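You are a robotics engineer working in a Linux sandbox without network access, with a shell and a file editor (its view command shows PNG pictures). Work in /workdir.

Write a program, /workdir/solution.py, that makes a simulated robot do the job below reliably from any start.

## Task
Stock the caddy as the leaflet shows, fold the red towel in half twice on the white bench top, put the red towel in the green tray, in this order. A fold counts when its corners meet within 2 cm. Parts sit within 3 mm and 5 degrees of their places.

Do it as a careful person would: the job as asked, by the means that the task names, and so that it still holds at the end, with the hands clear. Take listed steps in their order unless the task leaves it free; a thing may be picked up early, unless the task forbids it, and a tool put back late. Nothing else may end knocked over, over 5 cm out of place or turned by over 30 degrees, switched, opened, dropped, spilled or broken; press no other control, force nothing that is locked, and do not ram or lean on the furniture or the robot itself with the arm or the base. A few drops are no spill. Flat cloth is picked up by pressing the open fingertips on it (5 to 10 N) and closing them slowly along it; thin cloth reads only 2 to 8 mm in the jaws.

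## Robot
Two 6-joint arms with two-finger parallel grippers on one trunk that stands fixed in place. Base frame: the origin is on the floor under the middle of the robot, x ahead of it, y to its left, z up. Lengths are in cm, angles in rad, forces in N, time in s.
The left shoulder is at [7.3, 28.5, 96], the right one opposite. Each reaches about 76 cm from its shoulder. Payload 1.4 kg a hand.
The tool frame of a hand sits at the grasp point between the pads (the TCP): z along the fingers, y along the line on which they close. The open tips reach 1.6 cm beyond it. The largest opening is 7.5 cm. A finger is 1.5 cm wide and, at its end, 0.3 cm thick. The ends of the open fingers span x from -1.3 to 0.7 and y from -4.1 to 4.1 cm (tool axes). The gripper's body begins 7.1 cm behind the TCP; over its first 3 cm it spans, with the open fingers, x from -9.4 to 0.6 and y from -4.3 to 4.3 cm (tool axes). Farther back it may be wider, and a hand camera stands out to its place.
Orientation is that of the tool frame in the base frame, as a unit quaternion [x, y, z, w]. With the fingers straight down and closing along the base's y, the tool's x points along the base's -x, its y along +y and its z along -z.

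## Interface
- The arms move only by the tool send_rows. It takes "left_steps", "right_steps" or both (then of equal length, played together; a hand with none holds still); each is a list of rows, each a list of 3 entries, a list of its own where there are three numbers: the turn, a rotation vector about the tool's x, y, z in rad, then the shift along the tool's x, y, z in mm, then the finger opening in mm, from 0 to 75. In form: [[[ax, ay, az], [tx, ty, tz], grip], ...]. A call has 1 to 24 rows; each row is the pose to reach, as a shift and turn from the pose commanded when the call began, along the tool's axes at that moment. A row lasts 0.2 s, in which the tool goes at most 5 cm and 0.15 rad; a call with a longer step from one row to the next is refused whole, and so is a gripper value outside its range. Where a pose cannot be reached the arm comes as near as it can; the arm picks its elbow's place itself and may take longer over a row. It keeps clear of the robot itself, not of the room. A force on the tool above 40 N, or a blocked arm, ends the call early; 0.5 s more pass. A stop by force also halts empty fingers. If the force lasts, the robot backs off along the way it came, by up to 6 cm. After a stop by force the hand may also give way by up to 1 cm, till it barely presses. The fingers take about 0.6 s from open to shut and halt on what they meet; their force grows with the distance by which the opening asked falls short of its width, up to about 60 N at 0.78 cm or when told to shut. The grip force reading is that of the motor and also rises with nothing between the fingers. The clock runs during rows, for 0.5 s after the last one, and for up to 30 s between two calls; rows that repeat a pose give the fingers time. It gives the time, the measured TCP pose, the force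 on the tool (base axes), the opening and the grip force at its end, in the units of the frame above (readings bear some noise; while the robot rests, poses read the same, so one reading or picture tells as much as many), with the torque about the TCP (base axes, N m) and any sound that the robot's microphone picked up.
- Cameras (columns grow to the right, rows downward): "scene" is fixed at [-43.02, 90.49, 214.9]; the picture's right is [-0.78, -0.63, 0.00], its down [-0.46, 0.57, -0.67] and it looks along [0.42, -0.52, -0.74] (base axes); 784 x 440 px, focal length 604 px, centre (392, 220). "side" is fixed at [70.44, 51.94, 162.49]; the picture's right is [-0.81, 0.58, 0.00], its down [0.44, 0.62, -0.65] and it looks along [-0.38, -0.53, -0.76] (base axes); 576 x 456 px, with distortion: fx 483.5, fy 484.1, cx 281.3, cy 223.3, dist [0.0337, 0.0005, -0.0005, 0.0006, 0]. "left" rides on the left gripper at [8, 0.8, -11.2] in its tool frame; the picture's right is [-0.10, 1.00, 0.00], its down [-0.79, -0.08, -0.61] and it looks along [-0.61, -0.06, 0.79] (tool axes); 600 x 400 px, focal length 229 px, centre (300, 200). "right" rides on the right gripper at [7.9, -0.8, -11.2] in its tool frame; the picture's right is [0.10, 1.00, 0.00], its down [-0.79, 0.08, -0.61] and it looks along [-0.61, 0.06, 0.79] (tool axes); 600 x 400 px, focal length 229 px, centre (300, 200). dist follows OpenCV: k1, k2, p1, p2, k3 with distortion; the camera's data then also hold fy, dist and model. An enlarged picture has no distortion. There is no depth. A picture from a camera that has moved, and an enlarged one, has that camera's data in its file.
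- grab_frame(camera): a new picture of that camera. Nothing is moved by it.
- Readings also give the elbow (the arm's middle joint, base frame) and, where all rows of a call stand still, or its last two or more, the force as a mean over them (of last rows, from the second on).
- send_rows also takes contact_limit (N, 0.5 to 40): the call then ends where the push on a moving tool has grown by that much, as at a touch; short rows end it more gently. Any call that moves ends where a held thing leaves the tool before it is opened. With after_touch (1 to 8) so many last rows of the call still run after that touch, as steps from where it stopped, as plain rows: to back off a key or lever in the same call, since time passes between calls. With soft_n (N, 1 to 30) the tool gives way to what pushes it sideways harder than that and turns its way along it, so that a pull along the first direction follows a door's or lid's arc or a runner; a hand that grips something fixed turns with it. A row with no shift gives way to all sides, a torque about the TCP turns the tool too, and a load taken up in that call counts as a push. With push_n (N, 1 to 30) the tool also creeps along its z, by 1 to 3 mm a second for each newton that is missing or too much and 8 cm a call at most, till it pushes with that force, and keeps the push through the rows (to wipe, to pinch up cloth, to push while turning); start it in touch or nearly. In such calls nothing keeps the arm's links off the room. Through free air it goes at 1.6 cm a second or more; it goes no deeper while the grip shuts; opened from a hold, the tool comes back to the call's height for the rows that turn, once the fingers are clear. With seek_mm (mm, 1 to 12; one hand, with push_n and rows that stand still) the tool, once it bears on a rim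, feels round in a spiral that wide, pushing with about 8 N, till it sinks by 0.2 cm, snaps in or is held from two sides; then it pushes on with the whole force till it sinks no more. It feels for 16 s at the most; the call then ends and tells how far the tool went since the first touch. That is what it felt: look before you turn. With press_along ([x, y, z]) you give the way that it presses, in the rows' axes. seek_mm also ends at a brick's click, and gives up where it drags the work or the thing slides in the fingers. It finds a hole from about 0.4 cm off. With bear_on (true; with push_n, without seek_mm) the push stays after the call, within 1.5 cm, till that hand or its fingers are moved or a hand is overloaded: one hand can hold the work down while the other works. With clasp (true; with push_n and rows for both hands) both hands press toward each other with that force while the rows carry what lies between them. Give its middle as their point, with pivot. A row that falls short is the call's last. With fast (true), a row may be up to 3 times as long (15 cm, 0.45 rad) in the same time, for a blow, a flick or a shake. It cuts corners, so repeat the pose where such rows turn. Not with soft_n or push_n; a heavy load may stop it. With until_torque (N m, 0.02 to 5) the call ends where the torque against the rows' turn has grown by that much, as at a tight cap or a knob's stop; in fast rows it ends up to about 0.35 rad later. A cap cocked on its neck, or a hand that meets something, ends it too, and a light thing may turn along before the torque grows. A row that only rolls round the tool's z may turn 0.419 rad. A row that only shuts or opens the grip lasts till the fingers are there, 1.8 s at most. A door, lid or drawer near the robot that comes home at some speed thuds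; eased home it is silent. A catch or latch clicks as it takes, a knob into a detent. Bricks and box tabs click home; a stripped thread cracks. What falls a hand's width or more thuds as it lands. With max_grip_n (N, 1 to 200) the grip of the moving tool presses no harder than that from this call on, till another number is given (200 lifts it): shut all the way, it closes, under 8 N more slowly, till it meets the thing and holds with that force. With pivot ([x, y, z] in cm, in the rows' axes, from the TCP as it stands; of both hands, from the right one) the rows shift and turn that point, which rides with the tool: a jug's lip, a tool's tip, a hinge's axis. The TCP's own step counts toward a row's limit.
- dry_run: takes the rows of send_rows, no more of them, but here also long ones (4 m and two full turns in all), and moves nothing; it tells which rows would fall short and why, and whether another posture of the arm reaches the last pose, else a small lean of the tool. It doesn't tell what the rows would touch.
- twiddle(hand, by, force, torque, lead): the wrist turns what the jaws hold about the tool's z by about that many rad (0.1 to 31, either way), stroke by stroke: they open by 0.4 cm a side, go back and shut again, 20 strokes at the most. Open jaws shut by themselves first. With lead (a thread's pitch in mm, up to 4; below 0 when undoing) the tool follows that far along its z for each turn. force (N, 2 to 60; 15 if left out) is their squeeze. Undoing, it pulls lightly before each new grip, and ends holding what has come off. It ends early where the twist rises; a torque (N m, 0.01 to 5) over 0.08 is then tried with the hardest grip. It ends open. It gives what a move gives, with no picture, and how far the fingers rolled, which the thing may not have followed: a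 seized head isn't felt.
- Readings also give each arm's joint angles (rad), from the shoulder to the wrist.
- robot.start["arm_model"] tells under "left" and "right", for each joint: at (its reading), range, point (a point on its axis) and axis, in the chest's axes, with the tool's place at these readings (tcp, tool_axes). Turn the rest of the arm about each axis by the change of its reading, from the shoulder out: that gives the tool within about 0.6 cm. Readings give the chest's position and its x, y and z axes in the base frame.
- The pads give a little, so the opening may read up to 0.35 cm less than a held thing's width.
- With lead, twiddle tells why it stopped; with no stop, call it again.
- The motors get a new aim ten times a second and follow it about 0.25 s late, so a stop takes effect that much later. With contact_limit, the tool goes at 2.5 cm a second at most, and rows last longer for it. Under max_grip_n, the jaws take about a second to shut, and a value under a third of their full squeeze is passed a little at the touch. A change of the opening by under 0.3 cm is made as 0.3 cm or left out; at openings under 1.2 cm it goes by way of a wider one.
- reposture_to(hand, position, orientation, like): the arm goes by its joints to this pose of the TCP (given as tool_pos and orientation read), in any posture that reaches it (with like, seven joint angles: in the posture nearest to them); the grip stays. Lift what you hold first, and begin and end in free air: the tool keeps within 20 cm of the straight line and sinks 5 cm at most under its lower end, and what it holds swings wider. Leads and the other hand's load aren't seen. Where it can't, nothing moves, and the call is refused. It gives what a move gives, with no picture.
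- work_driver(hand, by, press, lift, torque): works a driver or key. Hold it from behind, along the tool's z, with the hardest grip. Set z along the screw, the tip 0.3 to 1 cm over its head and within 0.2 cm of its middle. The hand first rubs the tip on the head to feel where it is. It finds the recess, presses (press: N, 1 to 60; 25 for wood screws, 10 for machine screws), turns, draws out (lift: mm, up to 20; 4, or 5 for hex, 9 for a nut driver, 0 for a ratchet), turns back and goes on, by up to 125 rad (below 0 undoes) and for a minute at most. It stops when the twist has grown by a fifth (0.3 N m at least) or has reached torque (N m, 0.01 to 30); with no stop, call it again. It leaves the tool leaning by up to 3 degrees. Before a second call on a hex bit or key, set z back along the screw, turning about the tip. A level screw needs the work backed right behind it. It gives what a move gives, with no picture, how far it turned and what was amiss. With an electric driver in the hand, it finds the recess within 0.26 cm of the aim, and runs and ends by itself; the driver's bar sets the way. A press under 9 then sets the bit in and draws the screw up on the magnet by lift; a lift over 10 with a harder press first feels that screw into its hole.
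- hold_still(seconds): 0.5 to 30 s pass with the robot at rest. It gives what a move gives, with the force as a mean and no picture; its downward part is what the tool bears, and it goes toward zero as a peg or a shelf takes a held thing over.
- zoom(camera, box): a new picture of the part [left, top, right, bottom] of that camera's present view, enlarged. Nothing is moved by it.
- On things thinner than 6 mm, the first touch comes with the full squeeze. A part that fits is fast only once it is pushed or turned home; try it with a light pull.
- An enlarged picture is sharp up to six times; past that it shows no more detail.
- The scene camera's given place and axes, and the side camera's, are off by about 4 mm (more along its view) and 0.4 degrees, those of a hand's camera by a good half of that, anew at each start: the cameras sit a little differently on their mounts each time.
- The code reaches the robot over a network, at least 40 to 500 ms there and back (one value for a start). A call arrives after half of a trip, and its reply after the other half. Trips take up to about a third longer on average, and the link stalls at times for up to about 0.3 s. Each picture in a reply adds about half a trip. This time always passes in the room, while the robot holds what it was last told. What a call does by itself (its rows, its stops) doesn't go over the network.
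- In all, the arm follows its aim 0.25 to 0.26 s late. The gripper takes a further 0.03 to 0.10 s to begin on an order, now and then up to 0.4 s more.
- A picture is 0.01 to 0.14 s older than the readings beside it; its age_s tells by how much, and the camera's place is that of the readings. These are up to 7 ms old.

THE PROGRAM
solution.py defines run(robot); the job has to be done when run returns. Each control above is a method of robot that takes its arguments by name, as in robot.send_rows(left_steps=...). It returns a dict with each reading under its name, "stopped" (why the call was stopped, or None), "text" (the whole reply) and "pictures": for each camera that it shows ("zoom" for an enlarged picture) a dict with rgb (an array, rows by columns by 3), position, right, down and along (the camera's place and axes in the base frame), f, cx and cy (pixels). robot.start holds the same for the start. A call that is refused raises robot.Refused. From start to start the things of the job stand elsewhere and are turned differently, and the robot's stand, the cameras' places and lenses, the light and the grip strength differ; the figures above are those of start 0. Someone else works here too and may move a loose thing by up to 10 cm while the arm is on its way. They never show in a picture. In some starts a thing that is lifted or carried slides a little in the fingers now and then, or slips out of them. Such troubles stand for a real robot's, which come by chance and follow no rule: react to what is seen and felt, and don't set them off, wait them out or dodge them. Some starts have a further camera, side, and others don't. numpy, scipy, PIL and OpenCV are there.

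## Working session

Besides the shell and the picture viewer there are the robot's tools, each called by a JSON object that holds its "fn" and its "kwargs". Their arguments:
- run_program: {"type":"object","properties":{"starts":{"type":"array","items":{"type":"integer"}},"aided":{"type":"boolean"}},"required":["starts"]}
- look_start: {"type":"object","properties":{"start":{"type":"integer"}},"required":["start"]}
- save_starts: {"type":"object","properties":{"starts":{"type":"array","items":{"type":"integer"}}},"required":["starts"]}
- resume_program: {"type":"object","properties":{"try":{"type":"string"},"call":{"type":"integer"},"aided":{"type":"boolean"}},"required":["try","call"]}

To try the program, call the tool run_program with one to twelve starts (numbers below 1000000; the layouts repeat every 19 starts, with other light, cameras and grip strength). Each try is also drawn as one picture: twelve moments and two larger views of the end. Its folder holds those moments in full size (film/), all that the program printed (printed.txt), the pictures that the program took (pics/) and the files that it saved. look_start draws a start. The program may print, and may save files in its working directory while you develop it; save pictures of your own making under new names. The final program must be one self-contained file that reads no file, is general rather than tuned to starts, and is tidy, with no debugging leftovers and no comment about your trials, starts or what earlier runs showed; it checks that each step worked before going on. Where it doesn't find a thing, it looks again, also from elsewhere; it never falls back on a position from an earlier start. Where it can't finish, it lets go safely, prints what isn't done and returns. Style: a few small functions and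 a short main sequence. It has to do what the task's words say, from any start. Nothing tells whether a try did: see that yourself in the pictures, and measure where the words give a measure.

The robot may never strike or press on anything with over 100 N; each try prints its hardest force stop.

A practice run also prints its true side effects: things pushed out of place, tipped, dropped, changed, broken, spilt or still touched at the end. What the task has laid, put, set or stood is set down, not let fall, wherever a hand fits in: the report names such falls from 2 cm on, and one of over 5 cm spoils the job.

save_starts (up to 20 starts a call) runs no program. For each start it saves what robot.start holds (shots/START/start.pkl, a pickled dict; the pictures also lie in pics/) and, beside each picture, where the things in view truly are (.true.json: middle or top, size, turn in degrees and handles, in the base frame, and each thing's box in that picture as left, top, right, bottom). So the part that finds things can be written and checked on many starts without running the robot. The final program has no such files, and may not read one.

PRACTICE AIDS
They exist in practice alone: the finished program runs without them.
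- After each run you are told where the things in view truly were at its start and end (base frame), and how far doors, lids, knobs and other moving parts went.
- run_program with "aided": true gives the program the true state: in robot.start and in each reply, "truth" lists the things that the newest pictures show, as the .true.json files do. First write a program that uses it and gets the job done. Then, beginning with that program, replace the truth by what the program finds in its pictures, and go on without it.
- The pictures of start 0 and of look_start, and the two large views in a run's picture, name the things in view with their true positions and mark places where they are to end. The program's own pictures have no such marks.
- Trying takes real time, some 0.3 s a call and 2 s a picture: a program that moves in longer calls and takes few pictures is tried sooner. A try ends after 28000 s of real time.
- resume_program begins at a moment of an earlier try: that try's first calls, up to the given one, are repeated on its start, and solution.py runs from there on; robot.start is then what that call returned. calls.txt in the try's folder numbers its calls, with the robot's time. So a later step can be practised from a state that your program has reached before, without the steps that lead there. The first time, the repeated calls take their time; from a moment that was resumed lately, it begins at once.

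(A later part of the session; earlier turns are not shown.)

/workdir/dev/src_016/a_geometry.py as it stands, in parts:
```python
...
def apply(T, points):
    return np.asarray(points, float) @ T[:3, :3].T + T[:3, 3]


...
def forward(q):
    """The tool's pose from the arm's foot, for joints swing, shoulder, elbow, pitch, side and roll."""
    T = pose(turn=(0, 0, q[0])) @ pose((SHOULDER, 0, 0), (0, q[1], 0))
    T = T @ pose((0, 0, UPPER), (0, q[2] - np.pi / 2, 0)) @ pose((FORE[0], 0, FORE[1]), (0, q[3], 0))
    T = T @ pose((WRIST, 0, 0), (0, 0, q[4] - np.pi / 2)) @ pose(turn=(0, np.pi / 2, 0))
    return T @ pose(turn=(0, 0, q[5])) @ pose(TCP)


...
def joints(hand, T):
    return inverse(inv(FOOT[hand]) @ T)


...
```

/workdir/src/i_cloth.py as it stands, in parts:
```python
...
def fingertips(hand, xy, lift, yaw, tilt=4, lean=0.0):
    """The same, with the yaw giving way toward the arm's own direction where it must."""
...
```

{"fn": "run_program", "kwargs": {"starts": [113,97,96,100,105,104,108,111,112,102,95,110], "aided": true}}

```text
start 113: the program ran to its end; ended at 438 s after 240 calls; force stops 1, the hardest at 45 N; side effects: none; picture: runs/017_start113/film.png
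truly, at the start (base frame, cm): signal horn middle [35.5, -13.9, 80.2], turned 36.0 degrees; sun lotion bottle middle [28.3, -29.0, 80.0], turned -43.0 degrees; sting spray can middle [19.9, -27.6, 79.4], turned 101.0 degrees; lesson wax block middle [21.9, -47.6, 76.7], turned -13.0 degrees; lesson wax block middle [39.0, -49.3, 76.7], turned -134.0 degrees; face zinc stick middle [25.2, -20.4, 77.5], turned 116.0 degrees; face zinc stick middle [23.0, -56.3, 77.5], turned -60.0 degrees; face zinc stick middle [28.0, -41.5, 77.5], turned 35.0 degrees; face zinc stick middle [21.7, -15.3, 77.5], turned 23.0 degrees; red towel middle [34.1, 9.0, 75.9], its own corners [[22.1, 9.0, 74.3], [36.6, 13.9, 74.3], [48.4, 10.4, 76.9], [27.1, -5.4, 74.3]], 34% lying open; white bench top top [51.6, 7.0, 74.0], turned -90.0 degrees; green tray top [34.6, 43.0, 74.4], turned -90.0 degrees; lesson caddy middle [43.1, -30.5, 75.5], turned -90.0 degrees
truly, at the end (base frame, cm): signal horn middle [28.2, -14.2, 76.0], turned 54.0 degrees; sun lotion bottle middle [28.3, -29.0, 80.0], turned -43.0 degrees; sting spray can middle [19.9, -27.6, 79.4], turned 101.0 degrees; lesson wax block middle [21.9, -47.6, 76.7], turned -13.0 degrees; lesson wax block middle [39.0, -49.3, 76.7], turned -134.0 degrees; face zinc stick middle [25.2, -20.4, 77.5], turned 116.0 degrees; face zinc stick middle [23.0, -56.3, 77.5], turned -60.0 degrees; face zinc stick middle [28.0, -41.5, 77.5], turned 35.0 degrees; face zinc stick middle [21.8, -15.3, 77.5], turned 22.0 degrees; red towel middle [29.3, 4.8, 75.5], its own corners [[25.5, 27.0, 74.7], [40.6, 14.7, 74.8], [25.1, -12.6, 78.6], [29.7, -12.7, 74.3]], 35% lying open; white bench top top [51.6, 7.0, 74.0], turned -90.0 degrees; green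 tray top [34.6, 43.0, 74.4], turned -90.0 degrees; green tray middle [34.6, 43.0, 76.0], turned -90.0 degrees; lesson caddy middle [43.1, -32.0, 75.5], turned -85.0 degrees; leaflet middle [69.6, -17.5, 87.3], turned -102.0 degrees

start 97: the program ran to its end; ended at 319 s after 182 calls; force stops 0; side effects: none; picture: runs/017_start97/film.png
truly, at the start (base frame, cm): signal horn middle [48.0, -41.0, 80.2], turned -2.0 degrees; sun lotion bottle middle [49.1, -34.8, 80.0], turned -102.0 degrees; sting spray can middle [47.1, -13.6, 79.4], turned 85.0 degrees; lesson wax block middle [39.2, -48.1, 76.7], turned -73.0 degrees; lesson wax block middle [39.2, -31.9, 76.7], turned -6.0 degrees; face zinc stick middle [62.1, -49.0, 77.5], turned -98.0 degrees; face zinc stick middle [55.6, -39.8, 77.5], turned -78.0 degrees; face zinc stick middle [45.9, -5.2, 77.5], turned 143.0 degrees; face zinc stick middle [49.4, -23.3, 77.5], turned 12.0 degrees; red towel middle [55.2, 14.5, 75.9], its own corners [[46.8, 23.9, 74.3], [59.9, 18.4, 74.3], [68.4, 6.9, 76.8], [41.1, 3.7, 74.3]], 37% lying open; white bench top top [71.6, 12.0, 74.0], turned -90.0 degrees; green tray top [54.6, 48.0, 74.4], turned -90.0 degrees; lesson caddy middle [63.1, -25.5, 75.5], turned -90.0 degrees
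truly, at the end (base frame, cm): signal horn middle [48.0, -41.0, 80.2], turned -2.0 degrees; sun lotion bottle middle [49.1, -34.8, 80.0], turned -102.0 degrees; sting spray can middle [47.1, -13.6, 79.4], turned 85.0 degrees; lesson wax block middle [39.2, -48.1, 76.7], turned -73.0 degrees; lesson wax block middle [39.2, -31.9, 76.7], turned -6.0 degrees; face zinc stick middle [62.1, -49.0, 77.5], turned -98.0 degrees; face zinc stick middle [55.6, -39.8, 77.5], turned -78.0 degrees; face zinc stick middle [37.4, 1.5, 75.3], turned -118.0 degrees; face zinc stick middle [49.4, -23.3, 77.5], turned 12.0 degrees; red towel middle [44.7, 14.0, 74.8], its own corners [[50.9, 35.0, 74.3], [51.6, 34.7, 75.3], [51.6, -6.8, 74.6], [50.7, -6.8, 74.3]], 51% lying open; white bench top top [71.6, 12.0, 74.0], turned -90.0 degrees; green tray top [54.6, 48.0, 74.4], turned -90.0 degrees; green tray middle [54.6, 48.0, 76.0], turned -90.0 degrees; lesson caddy middle [63.1, -25.5, 75.5], turned -90.0 degrees

start 96: the program ran to its end; ended at 294 s after 189 calls; force stops 0; side effects: none; picture: runs/017_start96/film.png
truly, at the start (base frame, cm): signal horn middle [31.9, -45.5, 80.2], turned -39.0 degrees; sun lotion bottle middle [21.0, -13.1, 80.0], turned 42.0 degrees; sting spray can middle [34.0, -18.1, 79.4], turned -81.0 degrees; lesson wax block middle [27.1, -26.3, 76.7], turned 146.0 degrees; lesson wax block middle [41.7, -40.7, 76.7], turned 179.0 degrees; face zinc stick middle [33.5, -11.1, 77.5], turned -97.0 degrees; face zinc stick middle [28.3, -39.0, 77.5], turned -172.0 degrees; face zinc stick middle [27.7, -13.0, 77.5], turned -64.0 degrees; face zinc stick middle [35.7, -31.1, 77.5], turned -92.0 degrees; red towel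 middle [42.1, 13.9, 75.9], its own corners [[30.0, 15.1, 74.3], [43.8, 19.6, 74.3], [55.7, 18.1, 77.5], [38.6, -2.9, 74.3]], 35% lying open; white bench top top [56.6, 12.0, 74.0], turned -90.0 degrees; green tray top [39.6, 48.0, 74.4], turned -90.0 degrees; lesson caddy middle [48.1, -25.5, 75.5], turned -90.0 degrees
truly, at the end (base frame, cm): signal horn middle [31.9, -45.5, 80.2], turned -39.0 degrees; sun lotion bottle middle [21.0, -13.1, 80.0], turned 42.0 degrees; sting spray can middle [34.0, -18.1, 79.4], turned -81.0 degrees; lesson wax block middle [27.1, -26.3, 76.7], turned 146.0 degrees; lesson wax block middle [41.7, -40.7, 76.7], turned 179.0 degrees; face zinc stick middle [33.5, -11.1, 77.5], turned -97.0 degrees; face zinc stick middle [28.3, -39.0, 77.5], turned -172.0 degrees; face zinc stick middle [27.7, -13.0, 77.5], turned -64.0 degrees; face zinc stick middle [35.7, -31.1, 77.5], turned -92.0 degrees; red towel middle [40.1, -3.8, 75.8], its own corners [[47.7, 3.5, 74.3], [48.7, 3.5, 75.8], [45.8, -4.5, 79.2], [45.2, -8.1, 77.4]], 30% lying open; white bench top top [56.6, 12.0, 74.0], turned -90.0 degrees; green tray top [39.6, 48.0, 74.4], turned -90.0 degrees; lesson caddy middle [48.1, -25.5, 75.5], turned -90.0 degrees; green tray middle [39.6, 48.0, 76.0], turned -90.0 degrees; leaflet middle [77.9, -18.1, 87.3], turned -80.0 degrees

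start 100: the program ran to its end; ended at 268 s after 158 calls; force stops 0; side effects: none; picture: runs/017_start100/film.png
truly, at the start (base frame, cm): signal horn middle [38.7, -37.9, 80.2], turned -164.0 degrees; sun lotion bottle middle [38.5, -25.9, 80.0], turned 5.0 degrees; sting spray can middle [44.7, -14.1, 79.4], turned 69.0 degrees; lesson wax block middle [30.8, -43.3, 76.7], turned 36.0 degrees; lesson wax block middle [35.2, -52.4, 76.7], turned 139.0 degrees; face zinc stick middle [49.6, -49.6, 77.5], turned -108.0 degrees; face zinc stick middle [33.3, -15.6, 77.5], turned -74.0 degrees; face zinc stick middle [27.7, -24.2, 77.5], turned 27.0 degrees; face zinc stick middle [32.7, -25.5, 77.5], turned 79.0 degrees; red towel middle [43.8, 1.0, 75.9], its own corners [[32.8, 6.3, 74.3], [47.3, 5.9, 74.3], [58.4, -0.4, 76.7], [34.2, -13.5, 74.3]], 35% lying open; white bench top top [61.6, 7.0, 74.0], turned -90.0 degrees; green tray top [44.6, 43.0, 74.4], turned -90.0 degrees; lesson caddy middle [53.1, -30.5, 75.5], turned -90.0 degrees
truly, at the end (base frame, cm): signal horn middle [38.7, -37.9, 80.2], turned -164.0 degrees; sun lotion bottle middle [38.5, -25.9, 80.0], turned 5.0 degrees; sting spray can middle [44.7, -14.1, 79.4], turned 69.0 degrees; lesson wax block middle [30.8, -43.3, 76.7], turned 36.0 degrees; lesson wax block middle [35.2, -52.4, 76.7], turned 139.0 degrees; face zinc stick middle [49.6, -49.6, 77.5], turned -108.0 degrees; face zinc stick middle [33.3, -15.6, 77.5], turned -74.0 degrees; face zinc stick middle [27.7, -24.2, 77.5], turned 27.0 degrees; face zinc stick middle [32.7, -25.5, 77.5], turned 79.0 degrees; red towel middle [58.4, -1.8, 75.1], its own corners [[62.6, 22.0, 74.3], [42.7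, 9.1, 74.3], [58.0, -18.1, 76.2], [62.6, -15.4, 74.9]], 56% lying open; white bench top top [61.6, 7.0, 74.0], turned -90.0 degrees; green tray top [44.6, 43.0, 74.4], turned -90.0 degrees; lesson caddy middle [53.1, -30.5, 75.5], turned -90.0 degrees; leaflet middle [82.3, -23.9, 87.3], turned -97.0 degrees; green tray middle [44.6, 43.0, 76.0], turned -90.0 degrees

start 105: the program ran to its end; ended at 276 s after 154 calls; force stops 0; side effects: none; picture: runs/017_start105/film.png
truly, at the start (base frame, cm): signal horn middle [28.8, -60.0, 80.2], turned 28.0 degrees; sun lotion bottle middle [52.1, -59.4, 80.0], turned -19.0 degrees; sting spray can middle [50.1, -20.1, 79.4], turned 22.0 degrees; lesson wax block middle [38.3, -58.1, 76.7], turned 125.0 degrees; lesson wax block middle [40.2, -19.9, 76.7], turned -178.0 degrees; face zinc stick middle [39.7, -37.2, 77.5], turned -103.0 degrees; face zinc stick middle [30.4, -12.8, 77.5], turned 3.0 degrees; face zinc stick middle [37.6, -25.9, 77.5], turned 154.0 degrees; face zinc stick middle [29.7, -37.1, 77.5], turned -138.0 degrees; red towel middle [44.1, 6.2, 75.9], its own corners [[32.1, 8.4, 74.3], [46.2, 11.6, 74.3], [58.4, 8.9, 76.7], [38.8, -9.6, 74.3]], 34% lying open; white bench top top [61.6, 2.0, 74.0], turned -90.0 degrees; green tray top [44.6, 38.0, 74.4], turned -90.0 degrees; lesson caddy middle [53.1, -35.5, 75.5], turned -90.0 degrees
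truly, at the end (base frame, cm): signal horn middle [28.8, -60.0, 80.2], turned 28.0 degrees; sun lotion bottle middle [52.1, -59.4, 80.0], turned -19.0 degrees; sting spray can middle [50.1, -20.1, 79.4], turned 22.0 degrees; lesson wax block middle [38.3, -58.1, 76.7], turned 125.0 degrees; lesson wax block middle [40.2, -19.9, 76.7], turned -178.0 degrees; face zinc stick middle [39.7, -37.2, 77.5], turned -103.0 degrees; face zinc stick middle [25.3, -12.4, 77.5], turned -3.0 degrees; face zinc stick middle [37.6, -25.9, 77.5], turned 154.0 degrees; face zinc stick middle [29.7, -37.1, 77.5], turned -138.0 degrees; red towel middle [41.8, 0.8, 74.4], its own corners [[27.1, 20.9, 75.0], [56.6, 21.3, 74.7], [54.3, -19.6, 77.0], [25.9, -19.0, 74.5]], 96% lying open; white bench top top [61.6, 2.0, 74.0], turned -90.0 degrees; green tray top [44.6, 38.0, 74.4], turned -90.0 degrees; green tray middle [44.6, 38.0, 76.0], turned -90.0 degrees; lesson caddy middle [53.1, -35.5, 75.5], turned -90.0 degrees; leaflet middle [78.7, -29.3, 87.3], turned -78.0 degrees

start 104: the program ran to its end; ended at 435 s after 260 calls; force stops 4, the hardest at 40 N; side effects: kit zinc pink on the floor; picture: runs/017_start104/film.png
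truly, at the start (base frame, cm): signal horn middle [38.7, -54.1, 80.2], turned -73.0 degrees; sun lotion bottle middle [44.3, -31.6, 80.0], turned -82.0 degrees; sting spray can middle [50.0, -12.8, 79.4], turned 165.0 degrees; lesson wax block middle [41.9, -38.0, 76.7], turned 168.0 degrees; lesson wax block middle [31.9, -51.6, 76.7], turned 93.0 degrees; face zinc stick middle [36.2, -12.0, 77.5], turned -86.0 degrees; face zinc stick middle [34.7, -39.4, 77.5], turned 97.0 degrees; face zinc stick middle [35.2, -21.0, 77.5], turned -105.0 degrees; face zinc stick middle [44.3, -44.9, 77.5], turned 17.0 degrees; red towel middle [56.5, 1.9, 75.9], its own corners [[45.3, 7.5, 74.3], [59.9, 6.4, 74.3], [71.1, -0.8, 76.7], [46.1, -11.1, 74.9]], 34% lying open; white bench top top [66.6, 7.0, 74.0], turned -90.0 degrees; green tray top [49.6, 43.0, 74.4], turned -90.0 degrees
truly, at the end (base frame, cm): signal horn middle [38.7, -54.1, 80.2], turned -73.0 degrees; sun lotion bottle middle [44.3, -31.6, 80.0], turned -82.0 degrees; sting spray can middle [51.7, -17.8, 78.0], turned 180.0 degrees; lesson wax block middle [41.9, -38.0, 76.7], turned 168.0 degrees; lesson wax block middle [31.9, -51.6, 76.7], turned 93.0 degrees; face zinc stick middle [55.2, -17.6, 1.3], turned 85.0 degrees; face zinc stick middle [34.7, -39.4, 77.5], turned 97.0 degrees; face zinc stick middle [35.2, -21.0, 77.5], turned -105.0 degrees; face zinc stick middle [44.3, -44.9, 77.5], turned 17.0 degrees; red towel middle [46.0, 6.4, 74.3], its own corners [[30.4, 26.2, 74.7], [59.4, 27.7, 74.8], [60.1, -14.1, 74.7], [31.2, -14.1, 74.4]], 96% lying open; white bench top top [66.6, 7.0, 74.0], turned -90.0 degrees; green tray top [49.6, 43.0, 74.4], turned -90.0 degrees; green tray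 middle [49.6, 43.0, 76.0], turned -90.0 degrees; lesson caddy middle [58.1, -30.5, 75.5], turned -90.0 degrees

start 108: the program ran to its end; ended at 426 s after 221 calls; force stops 2, the hardest at 42 N; side effects: none; picture: runs/017_start108/film.png
truly, at the start (base frame, cm): signal horn middle [28.4, -21.9, 80.2], turned 80.0 degrees; sun lotion bottle middle [40.6, -50.0, 80.0], turned 112.0 degrees; sting spray can middle [23.3, -49.1, 79.4], turned 105.0 degrees; lesson wax block middle [32.1, -54.2, 76.7], turned -138.0 degrees; lesson wax block middle [33.5, -30.5, 76.7], turned -112.0 degrees; face zinc stick middle [34.5, -19.9, 77.5], turned -171.0 degrees; face zinc stick middle [34.4, -43.9, 77.5], turned -170.0 degrees; face zinc stick middle [49.9, -11.2, 77.5], turned 149.0 degrees; face zinc stick middle [33.0, -13.4, 77.5], turned -106.0 degrees; red towel middle [43.4, 8.2, 75.9], its own corners [[35.5, 17.6, 74.3], [48.5, 12.0, 74.4], [56.2, 0.2, 77.5], [28.7, -2.1, 74.3]], 37% lying open; white bench top top [56.6, 7.0, 74.0], turned -90.0 degrees; green tray top [39.6, 43.0, 74.4], turned -90.0 degrees; lesson caddy middle [48.1, -30.5, 75.5], turned -90.0 degrees
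truly, at the end (base frame, cm): signal horn middle [28.4, -21.9, 80.2], turned 80.0 degrees; sun lotion bottle middle [40.6, -50.0, 80.0], turned 112.0 degrees; sting spray can middle [23.3, -49.1, 79.4], turned 105.0 degrees; lesson wax block middle [32.1, -54.2, 76.7], turned -138.0 degrees; lesson wax block middle [33.5, -30.5, 76.7], turned -112.0 degrees; face zinc stick middle [34.5, -19.9, 77.5], turned -171.0 degrees; face zinc stick middle [34.4, -43.9, 77.5], turned -170.0 degrees; face zinc stick middle [50.4, -17.1, 75.3], turned -84.0 degrees; face zinc stick middle [30.4, -17.6, 75.3], turned 108.0 degrees; red towel middle [43.0, -1.7, 75.3], its own corners [[50.8, 8.4, 74.9], [50.1, 8.2, 74.3], [49.9, 6.8, 76.2], [50.3, 8.3, 76.1]], 26% lying open; white bench top top [56.6, 7.0, 74.0], turned -90.0 degrees; green tray top [39.6, 43.2, 74.4], turned -90.0 degrees; green tray middle [39.6, 43.2, 76.0], turned -90.0 degrees; lesson caddy middle [48.1, -30.5, 75.5], turned -90.0 degrees

start 111: the program ran to its end; ended at 400 s after 218 calls; force stops 0; side effects: none; picture: runs/017_start111/film.png
truly, at the start (base frame, cm): signal horn middle [51.3, -45.5, 80.2], turned 0.0 degrees; sun lotion bottle middle [32.7, -38.0, 80.0], turned -171.0 degrees; sting spray can middle [26.2, -16.4, 79.4], turned 91.0 degrees; lesson wax block middle [27.7, -54.2, 76.7], turned 116.0 degrees; lesson wax block middle [43.6, -16.1, 76.7], turned -176.0 degrees; face zinc stick middle [27.1, -33.9, 77.5], turned -180.0 degrees; face zinc stick middle [35.8, -52.7, 77.5], turned -111.0 degrees; face zinc stick middle [41.2, -47.2, 77.5], turned -166.0 degrees; face zinc stick middle [33.7, -16.4, 77.5], turned 13.0 degrees; red towel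 middle [36.2, 9.1, 75.9], its own corners [[24.1, 11.3, 74.3], [38.2, 14.6, 74.3], [50.6, 11.7, 76.8], [30.8, -6.9, 74.3]], 35% lying open; white bench top top [56.6, 7.0, 74.0], turned -90.0 degrees; green tray top [39.6, 43.0, 74.4], turned -90.0 degrees; lesson caddy middle [48.1, -30.5, 75.5], turned -90.0 degrees
truly, at the end (base frame, cm): signal horn middle [51.3, -45.5, 80.2], turned 0.0 degrees; sun lotion bottle middle [32.7, -38.0, 80.0], turned -171.0 degrees; sting spray can middle [26.2, -16.4, 79.4], turned 93.0 degrees; lesson wax block middle [27.7, -54.2, 76.7], turned 116.0 degrees; lesson wax block middle [43.6, -16.1, 76.7], turned -176.0 degrees; face zinc stick middle [27.1, -33.9, 77.5], turned -180.0 degrees; face zinc stick middle [35.8, -52.7, 77.5], turned -111.0 degrees; face zinc stick middle [41.2, -47.2, 77.5], turned -166.0 degrees; face zinc stick middle [33.7, -16.5, 77.5], turned 13.0 degrees; red towel middle [27.1, 4.6, 74.6], its own corners [[18.1, 26.4, 70.5], [43.1, 20.0, 75.0], [27.5, -14.3, 74.3], [34.2, -9.5, 74.4]], 65% lying open; white bench top top [56.6, 7.0, 74.0], turned -90.0 degrees; green tray top [39.6, 43.0, 74.4], turned -90.0 degrees; green tray middle [39.6, 43.0, 76.0], turned -90.0 degrees; lesson caddy middle [48.1, -30.5, 75.5], turned -90.0 degrees

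start 112: the program ran to its end; ended at 110 s after 83 calls; force stops 0; side effects: none; picture: runs/017_start112/film.png
truly, at the start (base frame, cm): signal horn middle [35.2, -17.7, 80.2], turned -174.0 degrees; sun lotion bottle middle [38.5, -33.1, 80.0], turned 54.0 degrees; sting spray can middle [29.7, -41.1, 79.4], turned 66.0 degrees; lesson wax block middle [31.2, -61.4, 76.7], turned -56.0 degrees; lesson wax block middle [38.1, -50.7, 76.7], turned -170.0 degrees; face zinc stick middle [31.3, -31.1, 77.5], turned 13.0 degrees; face zinc stick middle [38.9, -59.4, 77.5], turned -51.0 degrees; face zinc stick middle [41.7, -17.2, 77.5], turned -68.0 degrees; face zinc stick middle [29.2, -18.4, 77.5], turned 169.0 degrees; red towel middle [43.0, -0.4, 76.0], its own corners [[32.6, 4.9, 74.3], [47.3, 4.3, 74.3], [57.7, -2.6, 75.5], [33.1, -12.4, 74.3]], 34% lying open; white bench top top [61.6, 2.0, 74.0], turned -90.0 degrees; green tray top [44.6, 38.0, 74.4], turned -90.0 degrees; lesson caddy middle [53.1, -35.5, 75.5], turned -90.0 degrees
truly, at the end (base frame, cm): signal horn middle [35.2, -17.7, 80.2], turned -174.0 degrees; sun lotion bottle middle [38.5, -33.1, 80.0], turned 54.0 degrees; sting spray can middle [29.7, -41.1, 79.4], turned 66.0 degrees; lesson wax block middle [31.2, -61.4, 76.7], turned -56.0 degrees; lesson wax block middle [38.1, -50.7, 76.7], turned -170.0 degrees; face zinc stick middle [31.3, -31.1, 77.5], turned 13.0 degrees; face zinc stick middle [38.9, -59.4, 77.5], turned -51.0 degrees; face zinc stick middle [41.7, -17.2, 77.5], turned -68.0 degrees; face zinc stick middle [29.2, -18.4, 77.5], turned 169.0 degrees; red towel middle [43.0, -0.4, 76.0], its own corners [[32.6, 4.9, 74.3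], [47.3, 4.3, 74.3], [57.7, -2.6, 75.5], [33.1, -12.4, 74.3]], 34% lying open; white bench top top [61.6, 2.0, 74.0], turned -90.0 degrees; green tray top [44.6, 38.0, 74.4], turned -90.0 degrees; green tray middle [44.6, 38.0, 76.0], turned -90.0 degrees; lesson caddy middle [53.1, -35.5, 75.5], turned -90.0 degrees

start 102: the program ran to its end; ended at 496 s after 239 calls; force stops 0; side effects: none; picture: runs/017_start102/film.png
truly, at the start (base frame, cm): signal horn middle [27.5, -32.1, 80.2], turned -82.0 degrees; sun lotion bottle middle [25.0, -56.0, 80.0], turned 168.0 degrees; sting spray can middle [32.9, -12.7, 79.4], turned 54.0 degrees; lesson wax block middle [43.5, -47.1, 76.7], turned 180.0 degrees; lesson wax block middle [29.0, -45.0, 76.7], turned -90.0 degrees; face zinc stick middle [38.2, -56.7, 77.5], turned -64.0 degrees; face zinc stick middle [42.7, -10.5, 77.5], turned 8.0 degrees; face zinc stick middle [32.9, -36.7, 77.5], turned -6.0 degrees; face zinc stick middle [34.0, -31.5, 77.5], turned -72.0 degrees; red towel middle [37.6, 8.1, 75.9], its own corners [[25.4, 10.2, 74.3], [39.5, 13.5, 74.3], [51.8, 11.1, 76.9], [32.7, -7.9, 74.3]], 35% lying open; white bench top top [56.6, 7.0, 74.0], turned -90.0 degrees; green tray top [39.6, 43.0, 74.4], turned -90.0 degrees; lesson caddy middle [48.1, -30.5, 75.5], turned -90.0 degrees
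truly, at the end (base frame, cm): signal horn middle [27.5, -32.1, 80.2], turned -82.0 degrees; sun lotion bottle middle [25.0, -56.0, 80.0], turned 168.0 degrees; sting spray can middle [26.4, -16.6, 75.8], turned -82.0 degrees; lesson wax block middle [43.5, -47.1, 76.7], turned 180.0 degrees; lesson wax block middle [29.0, -45.0, 76.7], turned -90.0 degrees; face zinc stick middle [38.2, -56.7, 77.5], turned -64.0 degrees; face zinc stick middle [38.9, -16.5, 75.3], turned 83.0 degrees; face zinc stick middle [32.9, -36.7, 77.5], turned -6.0 degrees; face zinc stick middle [34.0, -31.5, 77.5], turned -72.0 degrees; red towel middle [41.8, 0.8, 75.3], its own corners [[48.1, 12.5, 74.7], [48.4, 11.6, 74.3], [46.4, 9.8, 76.1], [47.2, 11.2, 75.8]], 27% lying open; white bench top top [56.6, 7.0, 74.0], turned -90.0 degrees; green tray top [39.6, 43.0, 74.4], turned -90.0 degrees; green tray middle [39.6, 43.0, 76.0], turned -90.0 degrees; lesson caddy middle [48.1, -30.5, 75.5], turned -90.0 degrees

start 95: the program ran to its end; ended at 317 s after 200 calls; force stops 1, the hardest at 46 N; side effects: kit zinc yellow on the floor; picture: runs/017_start95/film.png
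truly, at the start (base frame, cm): signal horn middle [30.0, -32.8, 80.2], turned 179.0 degrees; sun lotion bottle middle [25.6, -50.3, 80.0], turned -160.0 degrees; sting spray can middle [26.9, -41.4, 79.4], turned -7.0 degrees; lesson wax block middle [27.7, -61.5, 76.7], turned -65.0 degrees; lesson wax block middle [34.0, -41.8, 76.7], turned 98.0 degrees; face zinc stick middle [46.4, -61.5, 77.5], turned 45.0 degrees; face zinc stick middle [42.3, -55.6, 77.5], turned -101.0 degrees; face zinc stick middle [32.7, -23.3, 77.5], turned 30.0 degrees; face zinc stick middle [28.1, -11.9, 77.5], turned -30.0 degrees; red towel middle [45.8, -2.7, 75.9], its own corners [[34.5, 2.8, 74.3], [49.3, 1.8, 74.3], [60.0, -5.6, 77.5], [35.0, -15.9, 74.3]], 35% lying open; white bench top top [56.6, -3.0, 74.0], turned -90.0 degrees; green tray top [39.6, 33.0, 74.4], turned -90.0 degrees; lesson caddy middle [48.1, -40.5, 75.5], turned -90.0 degrees
truly, at the end (base frame, cm): signal horn middle [30.0, -32.8, 80.2], turned 179.0 degrees; sun lotion bottle middle [25.6, -50.3, 80.0], turned -160.0 degrees; sting spray can middle [26.9, -41.4, 79.4], turned -7.0 degrees; lesson wax block middle [27.7, -61.5, 76.7], turned -65.0 degrees; lesson wax block middle [34.0, -41.8, 76.7], turned 98.0 degrees; face zinc stick middle [46.4, -61.5, 77.5], turned 45.0 degrees; face zinc stick middle [42.3, -55.6, 77.5], turned -101.0 degrees; face zinc stick middle [31.6, -28.7, 75.3], turned -152.0 degrees; face zinc stick middle [-6.6, -79.1, 1.3], turned -68.0 degrees; red towel middle [30.0, -3.4, 74.7], its own corners [[35.8, 16.8, 74.3], [35.9, 17.5, 74.8], [35.7, -23.9, 74.7], [34.8, -24.5, 74.8]], 49% lying open; white bench top top [56.6, -3.0, 74.0], turned -90.0 degrees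; green tray top [39.6, 33.0, 74.4], turned -90.0 degrees; green tray middle [39.6, 33.0, 76.0], turned -90.0 degrees; lesson caddy middle [48.5, -40.8, 75.5], turned -91.0 degrees

start 110: the program ran to its end; ended at 518 s after 251 calls; force stops 3, the hardest at 40 N; side effects: none; picture: runs/017_start110/film.png
truly, at the start (base frame, cm): signal horn middle [57.0, -63.2, 80.2], turned -17.0 degrees; sun lotion bottle middle [35.2, -32.7, 80.0], turned -14.0 degrees; sting spray can middle [35.6, -14.5, 79.4], turned 152.0 degrees; lesson wax block middle [36.3, -60.8, 76.7], turned 34.0 degrees; lesson wax block middle [36.0, -50.8, 76.7], turned 144.0 degrees; face zinc stick middle [39.8, -26.4, 77.5], turned 78.0 degrees; face zinc stick middle [45.7, -47.6, 77.5], turned -92.0 degrees; face zinc stick middle [54.3, -21.0, 77.5], turned 85.0 degrees; face zinc stick middle [38.8, -39.4, 77.5], turned 140.0 degrees; red towel middle [53.0, 1.1, 75.9], its own corners [[43.6, 9.2, 74.3], [57.8, 4.8, 74.5], [66.7, -5.2, 76.5], [40.0, -9.5, 74.3]], 36% lying open; white bench top top [66.6, -3.0, 74.0], turned -90.0 degrees; green tray top [49.6, 33.0, 74.4], turned -90.0 degrees; lesson caddy middle [58.1, -40.5, 75.5], turned -90.0 degrees
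truly, at the end (base frame, cm): signal horn middle [57.0, -63.2, 80.2], turned -17.0 degrees; sun lotion bottle middle [35.2, -32.7, 80.0], turned -14.0 degrees; sting spray can middle [11.9, -14.4, 6.3], turned 116.0 degrees; lesson wax block middle [36.3, -60.8, 76.7], turned 34.0 degrees; lesson wax block middle [36.0, -50.8, 76.7], turned 144.0 degrees; face zinc stick middle [38.7, -28.0, 75.3], turned 122.0 degrees; face zinc stick middle [45.7, -47.6, 77.5], turned -92.0 degrees; face zinc stick middle [50.8, -23.3, 75.3], turned -95.0 degrees; face zinc stick middle [38.8, -39.4, 77.5], turned 140.0 degrees; red towel middle [46.6, -1.6, 74.3], its own corners [[59.0, 20.2, 74.3], [29.9, 16.5, 74.6], [32.4, -21.6, 75.0], [61.6, -21.4, 74.5]], 94% lying open; white bench top top [66.6, -3.0, 74.0], turned -90.0 degrees; green tray top [49.6, 33.0, 74.4], turned -90.0 degrees; green tray middle [49.6, 33.0, 76.0], turned -90.0 degrees; lesson caddy middle [58.1, -40.5, 75.5], turned -90.0 degrees
```

```bash
cd /workdir/runs; for s in 113 97 96 100 105 104 108 111 112 102 95 110; do echo "== $s $(grep -h layout 017_start$s/log.txt | grep -o "'open.*}")"; grep -h "FAIL\|F1 \|F2\|END\|Error\|Failed\|nipped\|40 N" 017_start$s/log.txt | grep -v "raise\|except" | cut -c1-170 | awk '{ if ($0 ~ /nipped/) print $1,$4,$5,$6,$7; else print }' | head -14; done
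```

```text
== 113 'open': 4.6, 'high': 33}
[144 344 p28] FAIL spread the fingers hold no cloth
[341 1069 p46] FAIL spread stopped in row 6 (left hand): the held thing left the tool; the commanded pose is now the measured one
[432 1389 p55] FAIL spread the fingers hold no cloth
<run_path>.Failed: the towel is not folded
== 97 'open': 4.6, 'high': 36.5}
[64 76 p18] FAIL spread the towel's corner is not where it was
[140 255 p28] FAIL fold_open the towel is not where it was
[153 273 p34] FAIL fold_open the towel is not where it was
[319 944 p52] F1 14.6 [ 0.7 -0.3  1. ] [ 0.9 -0.   0.3]
<run_path>.Failed: the towel is not folded
== 96 'open': 4.6, 'high': 41}
[156 373 p26] FAIL spread the fingers hold no cloth
[198 492 p32] F1 14.6 [0.9 0.3 1.5] [1.2 0.  0. ]
[211 nipped w 7.48 0.52
[217 553 p35] FAIL fold_strip the fingers do not hold all layers
[228 nipped w 7.48 0.78
[240 708 p39] FAIL fold_strip the strip does not lie straight
[275 822 p50] FAIL spread the towel's corner is not where it was
[292 855 p61] FAIL spread the towel's corner is not where it was
<run_path>.Failed: the towel is not folded
== 100 'open': 3.8, 'high': 33}
[90 199 p20] FAIL spread stopped in row 11 (right hand): the held thing left the tool; the commanded pose is now the measured one
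[141 331 p26] FAIL spread the fingers hold no cloth
[205 535 p30] FAIL spread stopped in row 19 (left hand): the held thing left the tool; the commanded pose is now the measured one
[223 583 p33] FAIL spread the towel is not to be seen
[236 606 p36] FAIL spread the towel's corner is not where it was
[252 637 p39] FAIL spread the towel's corner is not where it was
[265 661 p42] FAIL spread the towel's corner is not where it was
<run_path>.Failed: the towel is not folded
== 105 'open': 3.8, 'high': 36.5}
[73 108 p19] FAIL spread the fingers hold no cloth
[231 569 p35] FAIL fold_open the towel is not where it was
[245 596 p41] FAIL fold_open the towel is not where it was
[258 630 p47] FAIL fold_open the towel is not where it was
[272 659 p53] FAIL fold_open the towel is not where it was
<run_path>.Failed: the towel is not folded
== 104 'open': 3.8, 'high': 41}
[128 304 p28] STOP stopped in row 6 (left hand): the force on the tool passed its limit at 40 N (the readings are from after the 
[183 475 p34] STOP stopped in row 4 (left hand): the force on the tool passed its limit at 40 N (the readings are from after the 
[239 747 p40] STOP stopped in row 6 (left hand): the force on the tool passed its limit at 40 N (the readings are from after the 
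[353 1138 p52] STOP stopped in row 5 (left hand): the force on the tool passed its limit at 40 N (the readings are from after the 
<run_path>.Failed: the towel is not folded
== 108 'open': 4.6, 'high': 33}
[75 185 p20] FAIL spread stopped in row 16 (right hand): the held thing left the tool; the commanded pose is now the measured one
[199 559 p28] STOP stopped in row 4 (left hand): the force on the tool passed its limit at 40 N (the readings are from after the 
[207 609 p28] FAIL spread stopped in row 14 (right hand): the held thing left the tool; the commanded pose is now the measured one
[372 1192 p42] F1 14.6 [-0.7 -0.2 -0.5] [-0.9 -0.3 -0.4]
[384 nipped w 7.46 0.89
[405 1298 p46] F2 2.0 {'high': 33, 'open': 4.6} (0.6 0.5 0.9) (-0.2 0.3 0.3) (-0.4 -1.2 2.4) (0.0 0.4 2.1) dT [-0.4 -0.8]
[426 1334 p48] F2b 1.8 (0.5 0.5 0.9) (-0.2 0.3 0.3) (-0.4 -1.1 2.2) (0.0 0.4 2.1) dT [-0.35 -0.75]
<run_path>.Failed: the towel is not folded
== 111 'open': 4.6, 'high': 36.5}
[135 324 p26] F1 14.6 [ 2.8 -0.9  0.2] [ 0.9 -0.8  0.2]
[148 nipped w 7.48 0.72
[173 444 p30] F2 12.6 {'high': 36.5, 'open': 4.6} (4.0 2.0 0.3) (6.5 0.3 0.5) (-4.5 0.3 2.2) (-5.9 -2.6 2.8) dT [-10.41  -2.24]
[270 879 p42] FAIL spread the towel's corner is not where it was
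<run_path>.Failed: the towel is not folded
== 112 'open': 4.6, 'high': 41}
[51 76 p20] FAIL spread the towel's corner is not where it was
[60 86 p23] FAIL spread the towel's corner is not where it was
[69 99 p26] FAIL spread the towel's corner is not where it was
[79 111 p29] FAIL spread the towel's corner is not where it was
[88 124 p32] FAIL spread the towel's corner is not where it was
[98 138 p35] FAIL spread the towel's corner is not where it was
[107 152 p38] FAIL spread the towel's corner is not where it was
<run_path>.Failed: the towel is not folded
== 102 'open': 3.8, 'high': 33}
[230 695 p32] FAIL spread the fingers hold no cloth
[433 1328 p50] F1 14.6 [ 0.4 -1.  -0.4] [-1.7 -1.2 -0.1]
[448 nipped w 7.46 0.72
[471 1428 p54] F2 3.2 {'high': 33, 'open': 3.8} (0.6 1.2 0.7) (0.9 0.3 0.3) (-1.1 -1.5 2.1) (-0.3 -0.1 1.8) dT [-1.45 -1.55]
[496 1459 p56] F2b 3.2 (0.6 1.2 0.7) (0.9 0.3 0.3) (-1.1 -1.5 2.1) (-0.3 -0.1 1.8) dT [-1.45 -1.55]
<run_path>.Failed: the towel is not folded
== 95 'open': 3.8, 'high': 36.5}
[151 386 p26] F1 14.6 [ 0.6 -0.5  0.9] [ 0.8 -0.1  0.2]
[164 nipped w 7.5 0.73
[174 472 p30] FAIL fold_strip the strip does not lie straight
[202 561 p41] FAIL spread the towel's corner is not where it was
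[220 612 p52] FAIL spread the towel's corner is not where it was
[238 658 p63] FAIL spread the towel's corner is not where it was
<run_path>.Failed: the towel is not folded
== 110 'open': 3.8, 'high': 41}
[222 563 p31] STOP stopped in row 2 (left hand): the force on the tool passed its limit at 40 N (the readings are from after the 
[413 1237 p43] STOP stopped in row 4 (left hand): the force on the tool passed its limit at 40 N (the readings are from after the 
[460 1388 p46] STOP stopped in row 3 (right hand): the force on the tool passed its limit at 40 N (the readings are from after the
<run_path>.Failed: the towel is not folded
```

```bash
cd /workdir/runs; grep -B2 "40 N" 014_start*/log.txt 017_start104/log.txt 017_start110/log.txt| cut -c1-210 | grep -v "^--" | head -48; grep -n "def \|class " ../dev/mock.py | head -30
```

```text
014_start65/log.txt-[614 957 p112]   prepinch w 3.77 3.79 26.7 18.0 75.6 | 53.7 23.9 75.0 | 52.3 -3.3 77.8 | 39.4 21.9 74.3 0.37 78.8 tips [27.9 18.6 80.4] [47.8  1.9 80.1]
014_start65/log.txt-[614 957 p112]   aim [ 1.53 -0.39] [ 10.   -21.04]
014_start65/log.txt:[618 963 p112] STOP stopped in row 3 (left hand): the force on the tool passed its limit at 40 N (the readings are from after the 
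014_start65/log.txt-[678 1117 p120]   prepinch w 3.79 3.79 25.0 19.4 74.7 | 51.5 9.7 75.0 | 28.2 -23.1 74.3 | 47.9 -11.7 74.6 0.48 79.9 tips [25.8 18.9 80. ] [ 26.2 -18.1  80.1]
014_start65/log.txt-[678 1117 p120]   aim [ 0.51 -1.05] [-21.82  -6.4 ]
014_start65/log.txt:[683 1130 p120] STOP stopped in row 5 (left hand): the force on the tool passed its limit at 40 N (the readings are from after the 
014_start65/log.txt-[713 1229 p124]   prepinch w 3.79 3.79 25.9 19.3 74.9 | 53.0 10.1 75.1 | 27.6 -21.4 74.3 | 48.9 -12.5 74.5 0.49 78.6 tips [27.2 19.1 79.9] [ 25.7 -16.3  80.1]
014_start65/log.txt-[713 1229 p124]   aim [ 0.56 -1.06] [-22.01  -5.5 ]
014_start65/log.txt:[716 1235 p124] STOP stopped in row 3 (left hand): the force on the tool passed its limit at 40 N (the readings are from after the 
014_start71/log.txt-[541 1090 p99] BLOCKED spread carry g
014_start71/log.txt-[541 1090 p99] FAIL spread the way is blocked
014_start71/log.txt:[544 1103 p99] STOP stopped in row 12 (left hand): the force on the tool passed its limit at 40 N (the readings are from after the
014_start71/log.txt-[558 1131 p105]   prepinch w 3.76 3.8 39.8 -3.3 74.3 | 34.8 2.1 74.3 | 52.1 9.4 74.3 | 52.7 7.5 74.4 0.21 81.2 tips [35.9  2.2 79.9] [36.9 -5.7 79.9]
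014_start71/log.txt-[558 1131 p105]   aim [-3.67  5.04] [-15.67 -13.21]
014_start71/log.txt:[561 1138 p105] STOP stopped in row 3 (left hand): the force on the tool passed its limit at 40 N (the readings are from after the 
014_start72/log.txt-[761 1386 p93]   prepinch w 3.81 3.84 32.8 16.4 74.3 | 57.0 5.5 75.6 | 30.6 -23.8 76.2 | 50.8 -11.3 74.3 0.49 77.5 tips [33.6 15.1 80.5] [ 30.7 -21.8  80.4]
014_start72/log.txt-[761 1386 p93]   aim [ 0.41 -1.03] [-19.1  -10.56]
014_start72/log.txt:[765 1392 p93] STOP stopped in row 3 (left hand): the force on the tool passed its limit at 40 N (the readings are from after the 
014_start72/log.txt-[912 1788 p108]   prepinch w 3.78 3.81 31.2 15.2 76.5 | 55.9 6.5 75.6 | 31.8 -23.6 74.4 | 56.4 -15.2 74.3 0.47 77.7 tips [32.6 14.4 80.4] [ 31.3 -20.3  80.2]
014_start72/log.txt-[912 1788 p108]   aim [ 0.93 -1.63] [-23.63  -7.08]
014_start72/log.txt:[917 1793 p108] STOP stopped in row 3 (left hand): the force on the tool passed its limit at 40 N (the readings are from after the 
017_start104/log.txt-[125 294 p28]   prepinch w 3.8 0.34 30.8 25.1 74.3 | 60.6 25.8 74.9 | 58.5 -15.4 76.2 | 30.9 -14.4 81.2 0.93 81.8 tips [32.5 25.6 80.2] [ 32.1 -12.9  81.1]
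017_start104/log.txt-[125 294 p28]   aim [22] (0, array([ 0.71, -0.46]))
017_start104/log.txt:[128 304 p28] STOP stopped in row 6 (left hand): the force on the tool passed its limit at 40 N (the readings are from after the 
017_start104/log.txt-[178 455 p34]   prepinch w 3.85 0.34 31.1 24.6 74.5 | 60.9 25.1 74.9 | 58.6 -15.2 77.5 | 31.2 -14.5 81.6 0.92 81.8 tips [32.8 24.8 80.3] [ 32.3 -13.1  81. ]
017_start104/log.txt-[178 455 p34]   aim [22] (0, array([ 0.9 , -0.42]))
017_start104/log.txt:[183 475 p34] STOP stopped in row 4 (left hand): the force on the tool passed its limit at 40 N (the readings are from after the 
017_start104/log.txt-[236 735 p40]   prepinch w 3.8 0.31 31.5 25.4 74.7 | 61.3 25.5 74.8 | 58.9 -15.4 77.0 | 31.5 -14.3 81.8 0.93 81.8 tips [33.3 25.5 80.3] [ 32.3 -13.3  81. ]
017_start104/log.txt-[236 735 p40]   aim [22] (0, array([ 1.14, -0.42]))
017_start104/log.txt:[239 747 p40] STOP stopped in row 6 (left hand): the force on the tool passed its limit at 40 N (the readings are from after the 
017_start104/log.txt-[348 1124 p52]   prepinch w 3.8 0.34 31.3 25.1 74.6 | 61.1 25.8 74.8 | 59.0 -15.5 76.1 | 31.8 -14.0 81.8 0.93 82.0 tips [32.9 25.3 80.2] [ 32.7 -12.7  81.1]
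017_start104/log.txt-[348 1124 p52]   aim [22] (0, array([ 0.86, -0.51]))
017_start104/log.txt:[353 1138 p52] STOP stopped in row 5 (left hand): the force on the tool passed its limit at 40 N (the readings are from after the 
017_start110/log.txt-[216 524 p31]   prepinch w 3.8 0.34 30.6 16.1 75.1 | 60.1 16.3 75.3 | 54.2 -19.3 80.5 | 31.5 -22.6 78.6 0.88 81.9 tips [31.9 16.  80.4] [ 34.1 -21.8  81. ]
017_start110/log.txt-[216 524 p31]   aim [22] (0, array([ 0.83, -0.98]))
017_start110/log.txt:[222 563 p31] STOP stopped in row 2 (left hand): the force on the tool passed its limit at 40 N (the readings are from after the 
017_start110/log.txt-[407 1217 p43]   prepinch w 3.8 0.38 31.1 17.5 74.9 | 59.6 11.1 75.3 | 46.7 -27.4 74.3 | 37.7 -22.0 74.4 0.73 82.1 tips [31.6 16.9 80.4] [ 36.2 -22.7  80.9]
017_start110/log.txt-[407 1217 p43]   aim [22] (0, array([ 0.49, -1.33]))
017_start110/log.txt:[413 1237 p43] STOP stopped in row 4 (left hand): the force on the tool passed its limit at 40 N (the readings are from after the 
017_start110/log.txt-[452 1369 p46]   prepinch w 7.51 3.74 31.2 16.5 74.8 | 59.6 9.9 75.3 | 44.6 -27.8 74.5 | 45.2 -20.7 74.3 0.66 76.7 tips [ 43.4 -27.6  80.9]
017_start110/log.txt-[452 1369 p46]   aim [3] (2, array([-0.27,  1.47]))
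017_start110/log.txt:[460 1388 p46] STOP stopped in row 3 (right hand): the force on the tool passed its limit at 40 N (the readings are from after the
6:class Mock:
7:    class Refused(Exception): pass
8:    def __init__(s,k):
12:    def send_rows(s,**k):
23:    def lim(s,h,T,q):
27:    def pic(s,c):
31:    def hold_still(s,seconds): return dict(s.r)
32:    def dry_run(s,**k): return dict(text='')
33:    def grab_frame(s,camera): return dict(pictures={camera:s.pic(camera)})
34:    def zoom(s,camera,box):
38:def poly(P):
42:def box(x0,x1,y0,y1): return poly([(x0,y0),(x1,y0),(x1,y1),(x0,y1)])
43:def fake(k):
51:    def see(rig,hands=0,level=0,middle=0):
59:    def tray(rig): G['overlook'](rig,np.array([45,40]),['left']);G['overlook'](rig,B[:2]+[-17,36],['left']);return box(B[0]-31.5,B[0]-2.5,y+25,y+47)
```

```bash
cd /workdir/dev; cat > q19.py <<'EOF'
from lib import *
def stiff(hand,T,kp):
    q=joints(hand,T);tip=lambda q:apply(forward(q),(0,0,1.6))
    J=np.stack([(tip(q+d)-tip(q))/1e-4 for d in 1e-4*np.eye(6)],1)/100
    C=J@np.diag(1/np.array(kp,float))@J.T;K=inv(C)
    return round(.01/C[2,2],1),(K[:,2]*.01).round(1),q.round(2)
for hand,xy,yaw,tilt in (('left',(33,6),-10,32),('left',(47,7),-25,22),('left',(32.5,25.6),-45,22),('left',(32.5,25.6),-45,4),('left',(26,19),-45,4),('left',(47,7),-25,4),('left',(42,24),-90,4),('right',(34,-12),45,4),('right',(47,-10),45,4),('right',(42,-10),0,4),('left',(63,20),0,4)):
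    T=fingertips(hand,xy,0,yaw,tilt)
    print(hand,xy,tilt,*stiff(hand,T,[80,80,80,10,10,10])[:2],*stiff(hand,T,[80,80,80,40,10,10]))
EOF
head -12 lib.py; python3 q19.py
```

```text
import glob
from util import load,truth,sheet,pic,pickle,Image,json
for _f in sorted(glob.glob('/workdir/src/[a-y]_*.py')): exec(compile(open(_f).read(),_f,'exec'))
np.set_printoptions(precision=2,suppress=True,linewidth=170)
def camT(c): return pose(c['position'],Rotation.from_matrix(np.stack([c['right'],c['down'],c['along']],1)).as_matrix())
def bench_of(s): return np.array([t for t in truth(s) if t['name']=='white bench top'][0]['top'])
def draw(view,outline,T,k=1,im=None,col=(0,255,0)):
    if im is None: im=cv2.resize(view.rgb.astype(np.uint8),None,fx=k,fy=k,interpolation=cv2.INTER_CUBIC)
    for c,P,N in outline(apply(inv(T),view.T[:3,3])):
        for p in view.project(apply(T,P[:,0])): cv2.circle(im,tuple(np.clip(np.rint((p*k-.5)*8),-1e6,1e6).astype(int)),6,col if c else (255,255,255),-1,cv2.LINE_AA,3)
    return im
ORDER=['horn','lotion','spray','teal','grey','pink','green','blue','yellow']
left (33, 6) 32 4.5 [-2.6  1.7  9. ] 4.8 [-4.8  3.4 11.7] [-0.77  0.52  2.16  0.15  1.78 -0.56]
left (47, 7) 22 2.7 [-1.9  1.   5.1] 2.9 [-4.   2.2  6.7] [-0.52  0.8   1.63  0.33  1.6  -0.07]
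left (32.5, 25.6) 22 7.3 [-5.   2.1 18.3] 8.2 [-9.   3.1 23.6] [-0.1   0.28  2.55  0.01  1.33  0.65]
left (32.5, 25.6) 4 9.4 [-1.  -0.5 10.3] 9.7 [-4.  -0.1 14.9] [-0.23  0.45  2.27  0.36  1.53  0.56]
left (26, 19) 4 11.5 [-0.3 -0.4 11.7] 13.7 [-3.2  1.  17.9] [-0.55  0.41  2.36  0.38  1.57  0.24]
left (47, 7) 4 3.2 [-0.5  0.3  3.4] 3.2 [-2.2  1.3  4.8] [-0.51  1.11  1.02  0.94  1.58 -0.07]
left (42, 24) 4 5.0 [-1.3 -0.4  6.2] 5.1 [-3.5 -0.1  8.5] [-0.25  0.66  1.88  0.58  1.5   1.32]
right (34, -12) 4 6.2 [-0.7 -0.3  6.7] 6.4 [-2.8 -1.6  9.7] [ 0.59  0.63  1.94  0.5   1.58 -0.2 ]
right (47, -10) 4 3.3 [-0.6 -0.2  3.6] 3.4 [-2.4 -1.1  5.1] [ 0.47  1.04  1.16  0.88  1.59 -0.31]
right (42, -10) 4 4.1 [-0.5 -0.5  4.5] 4.2 [-2.3 -1.5  6.3] [0.47 0.86 1.5  0.71 1.54 0.47]
left (63, 20) 4 1.9 [-1.4  0.2  3. ] 1.9 [-3.7  0.6  4.1] [-0.18  1.3   0.65  0.82  1.64 -0.17]
```

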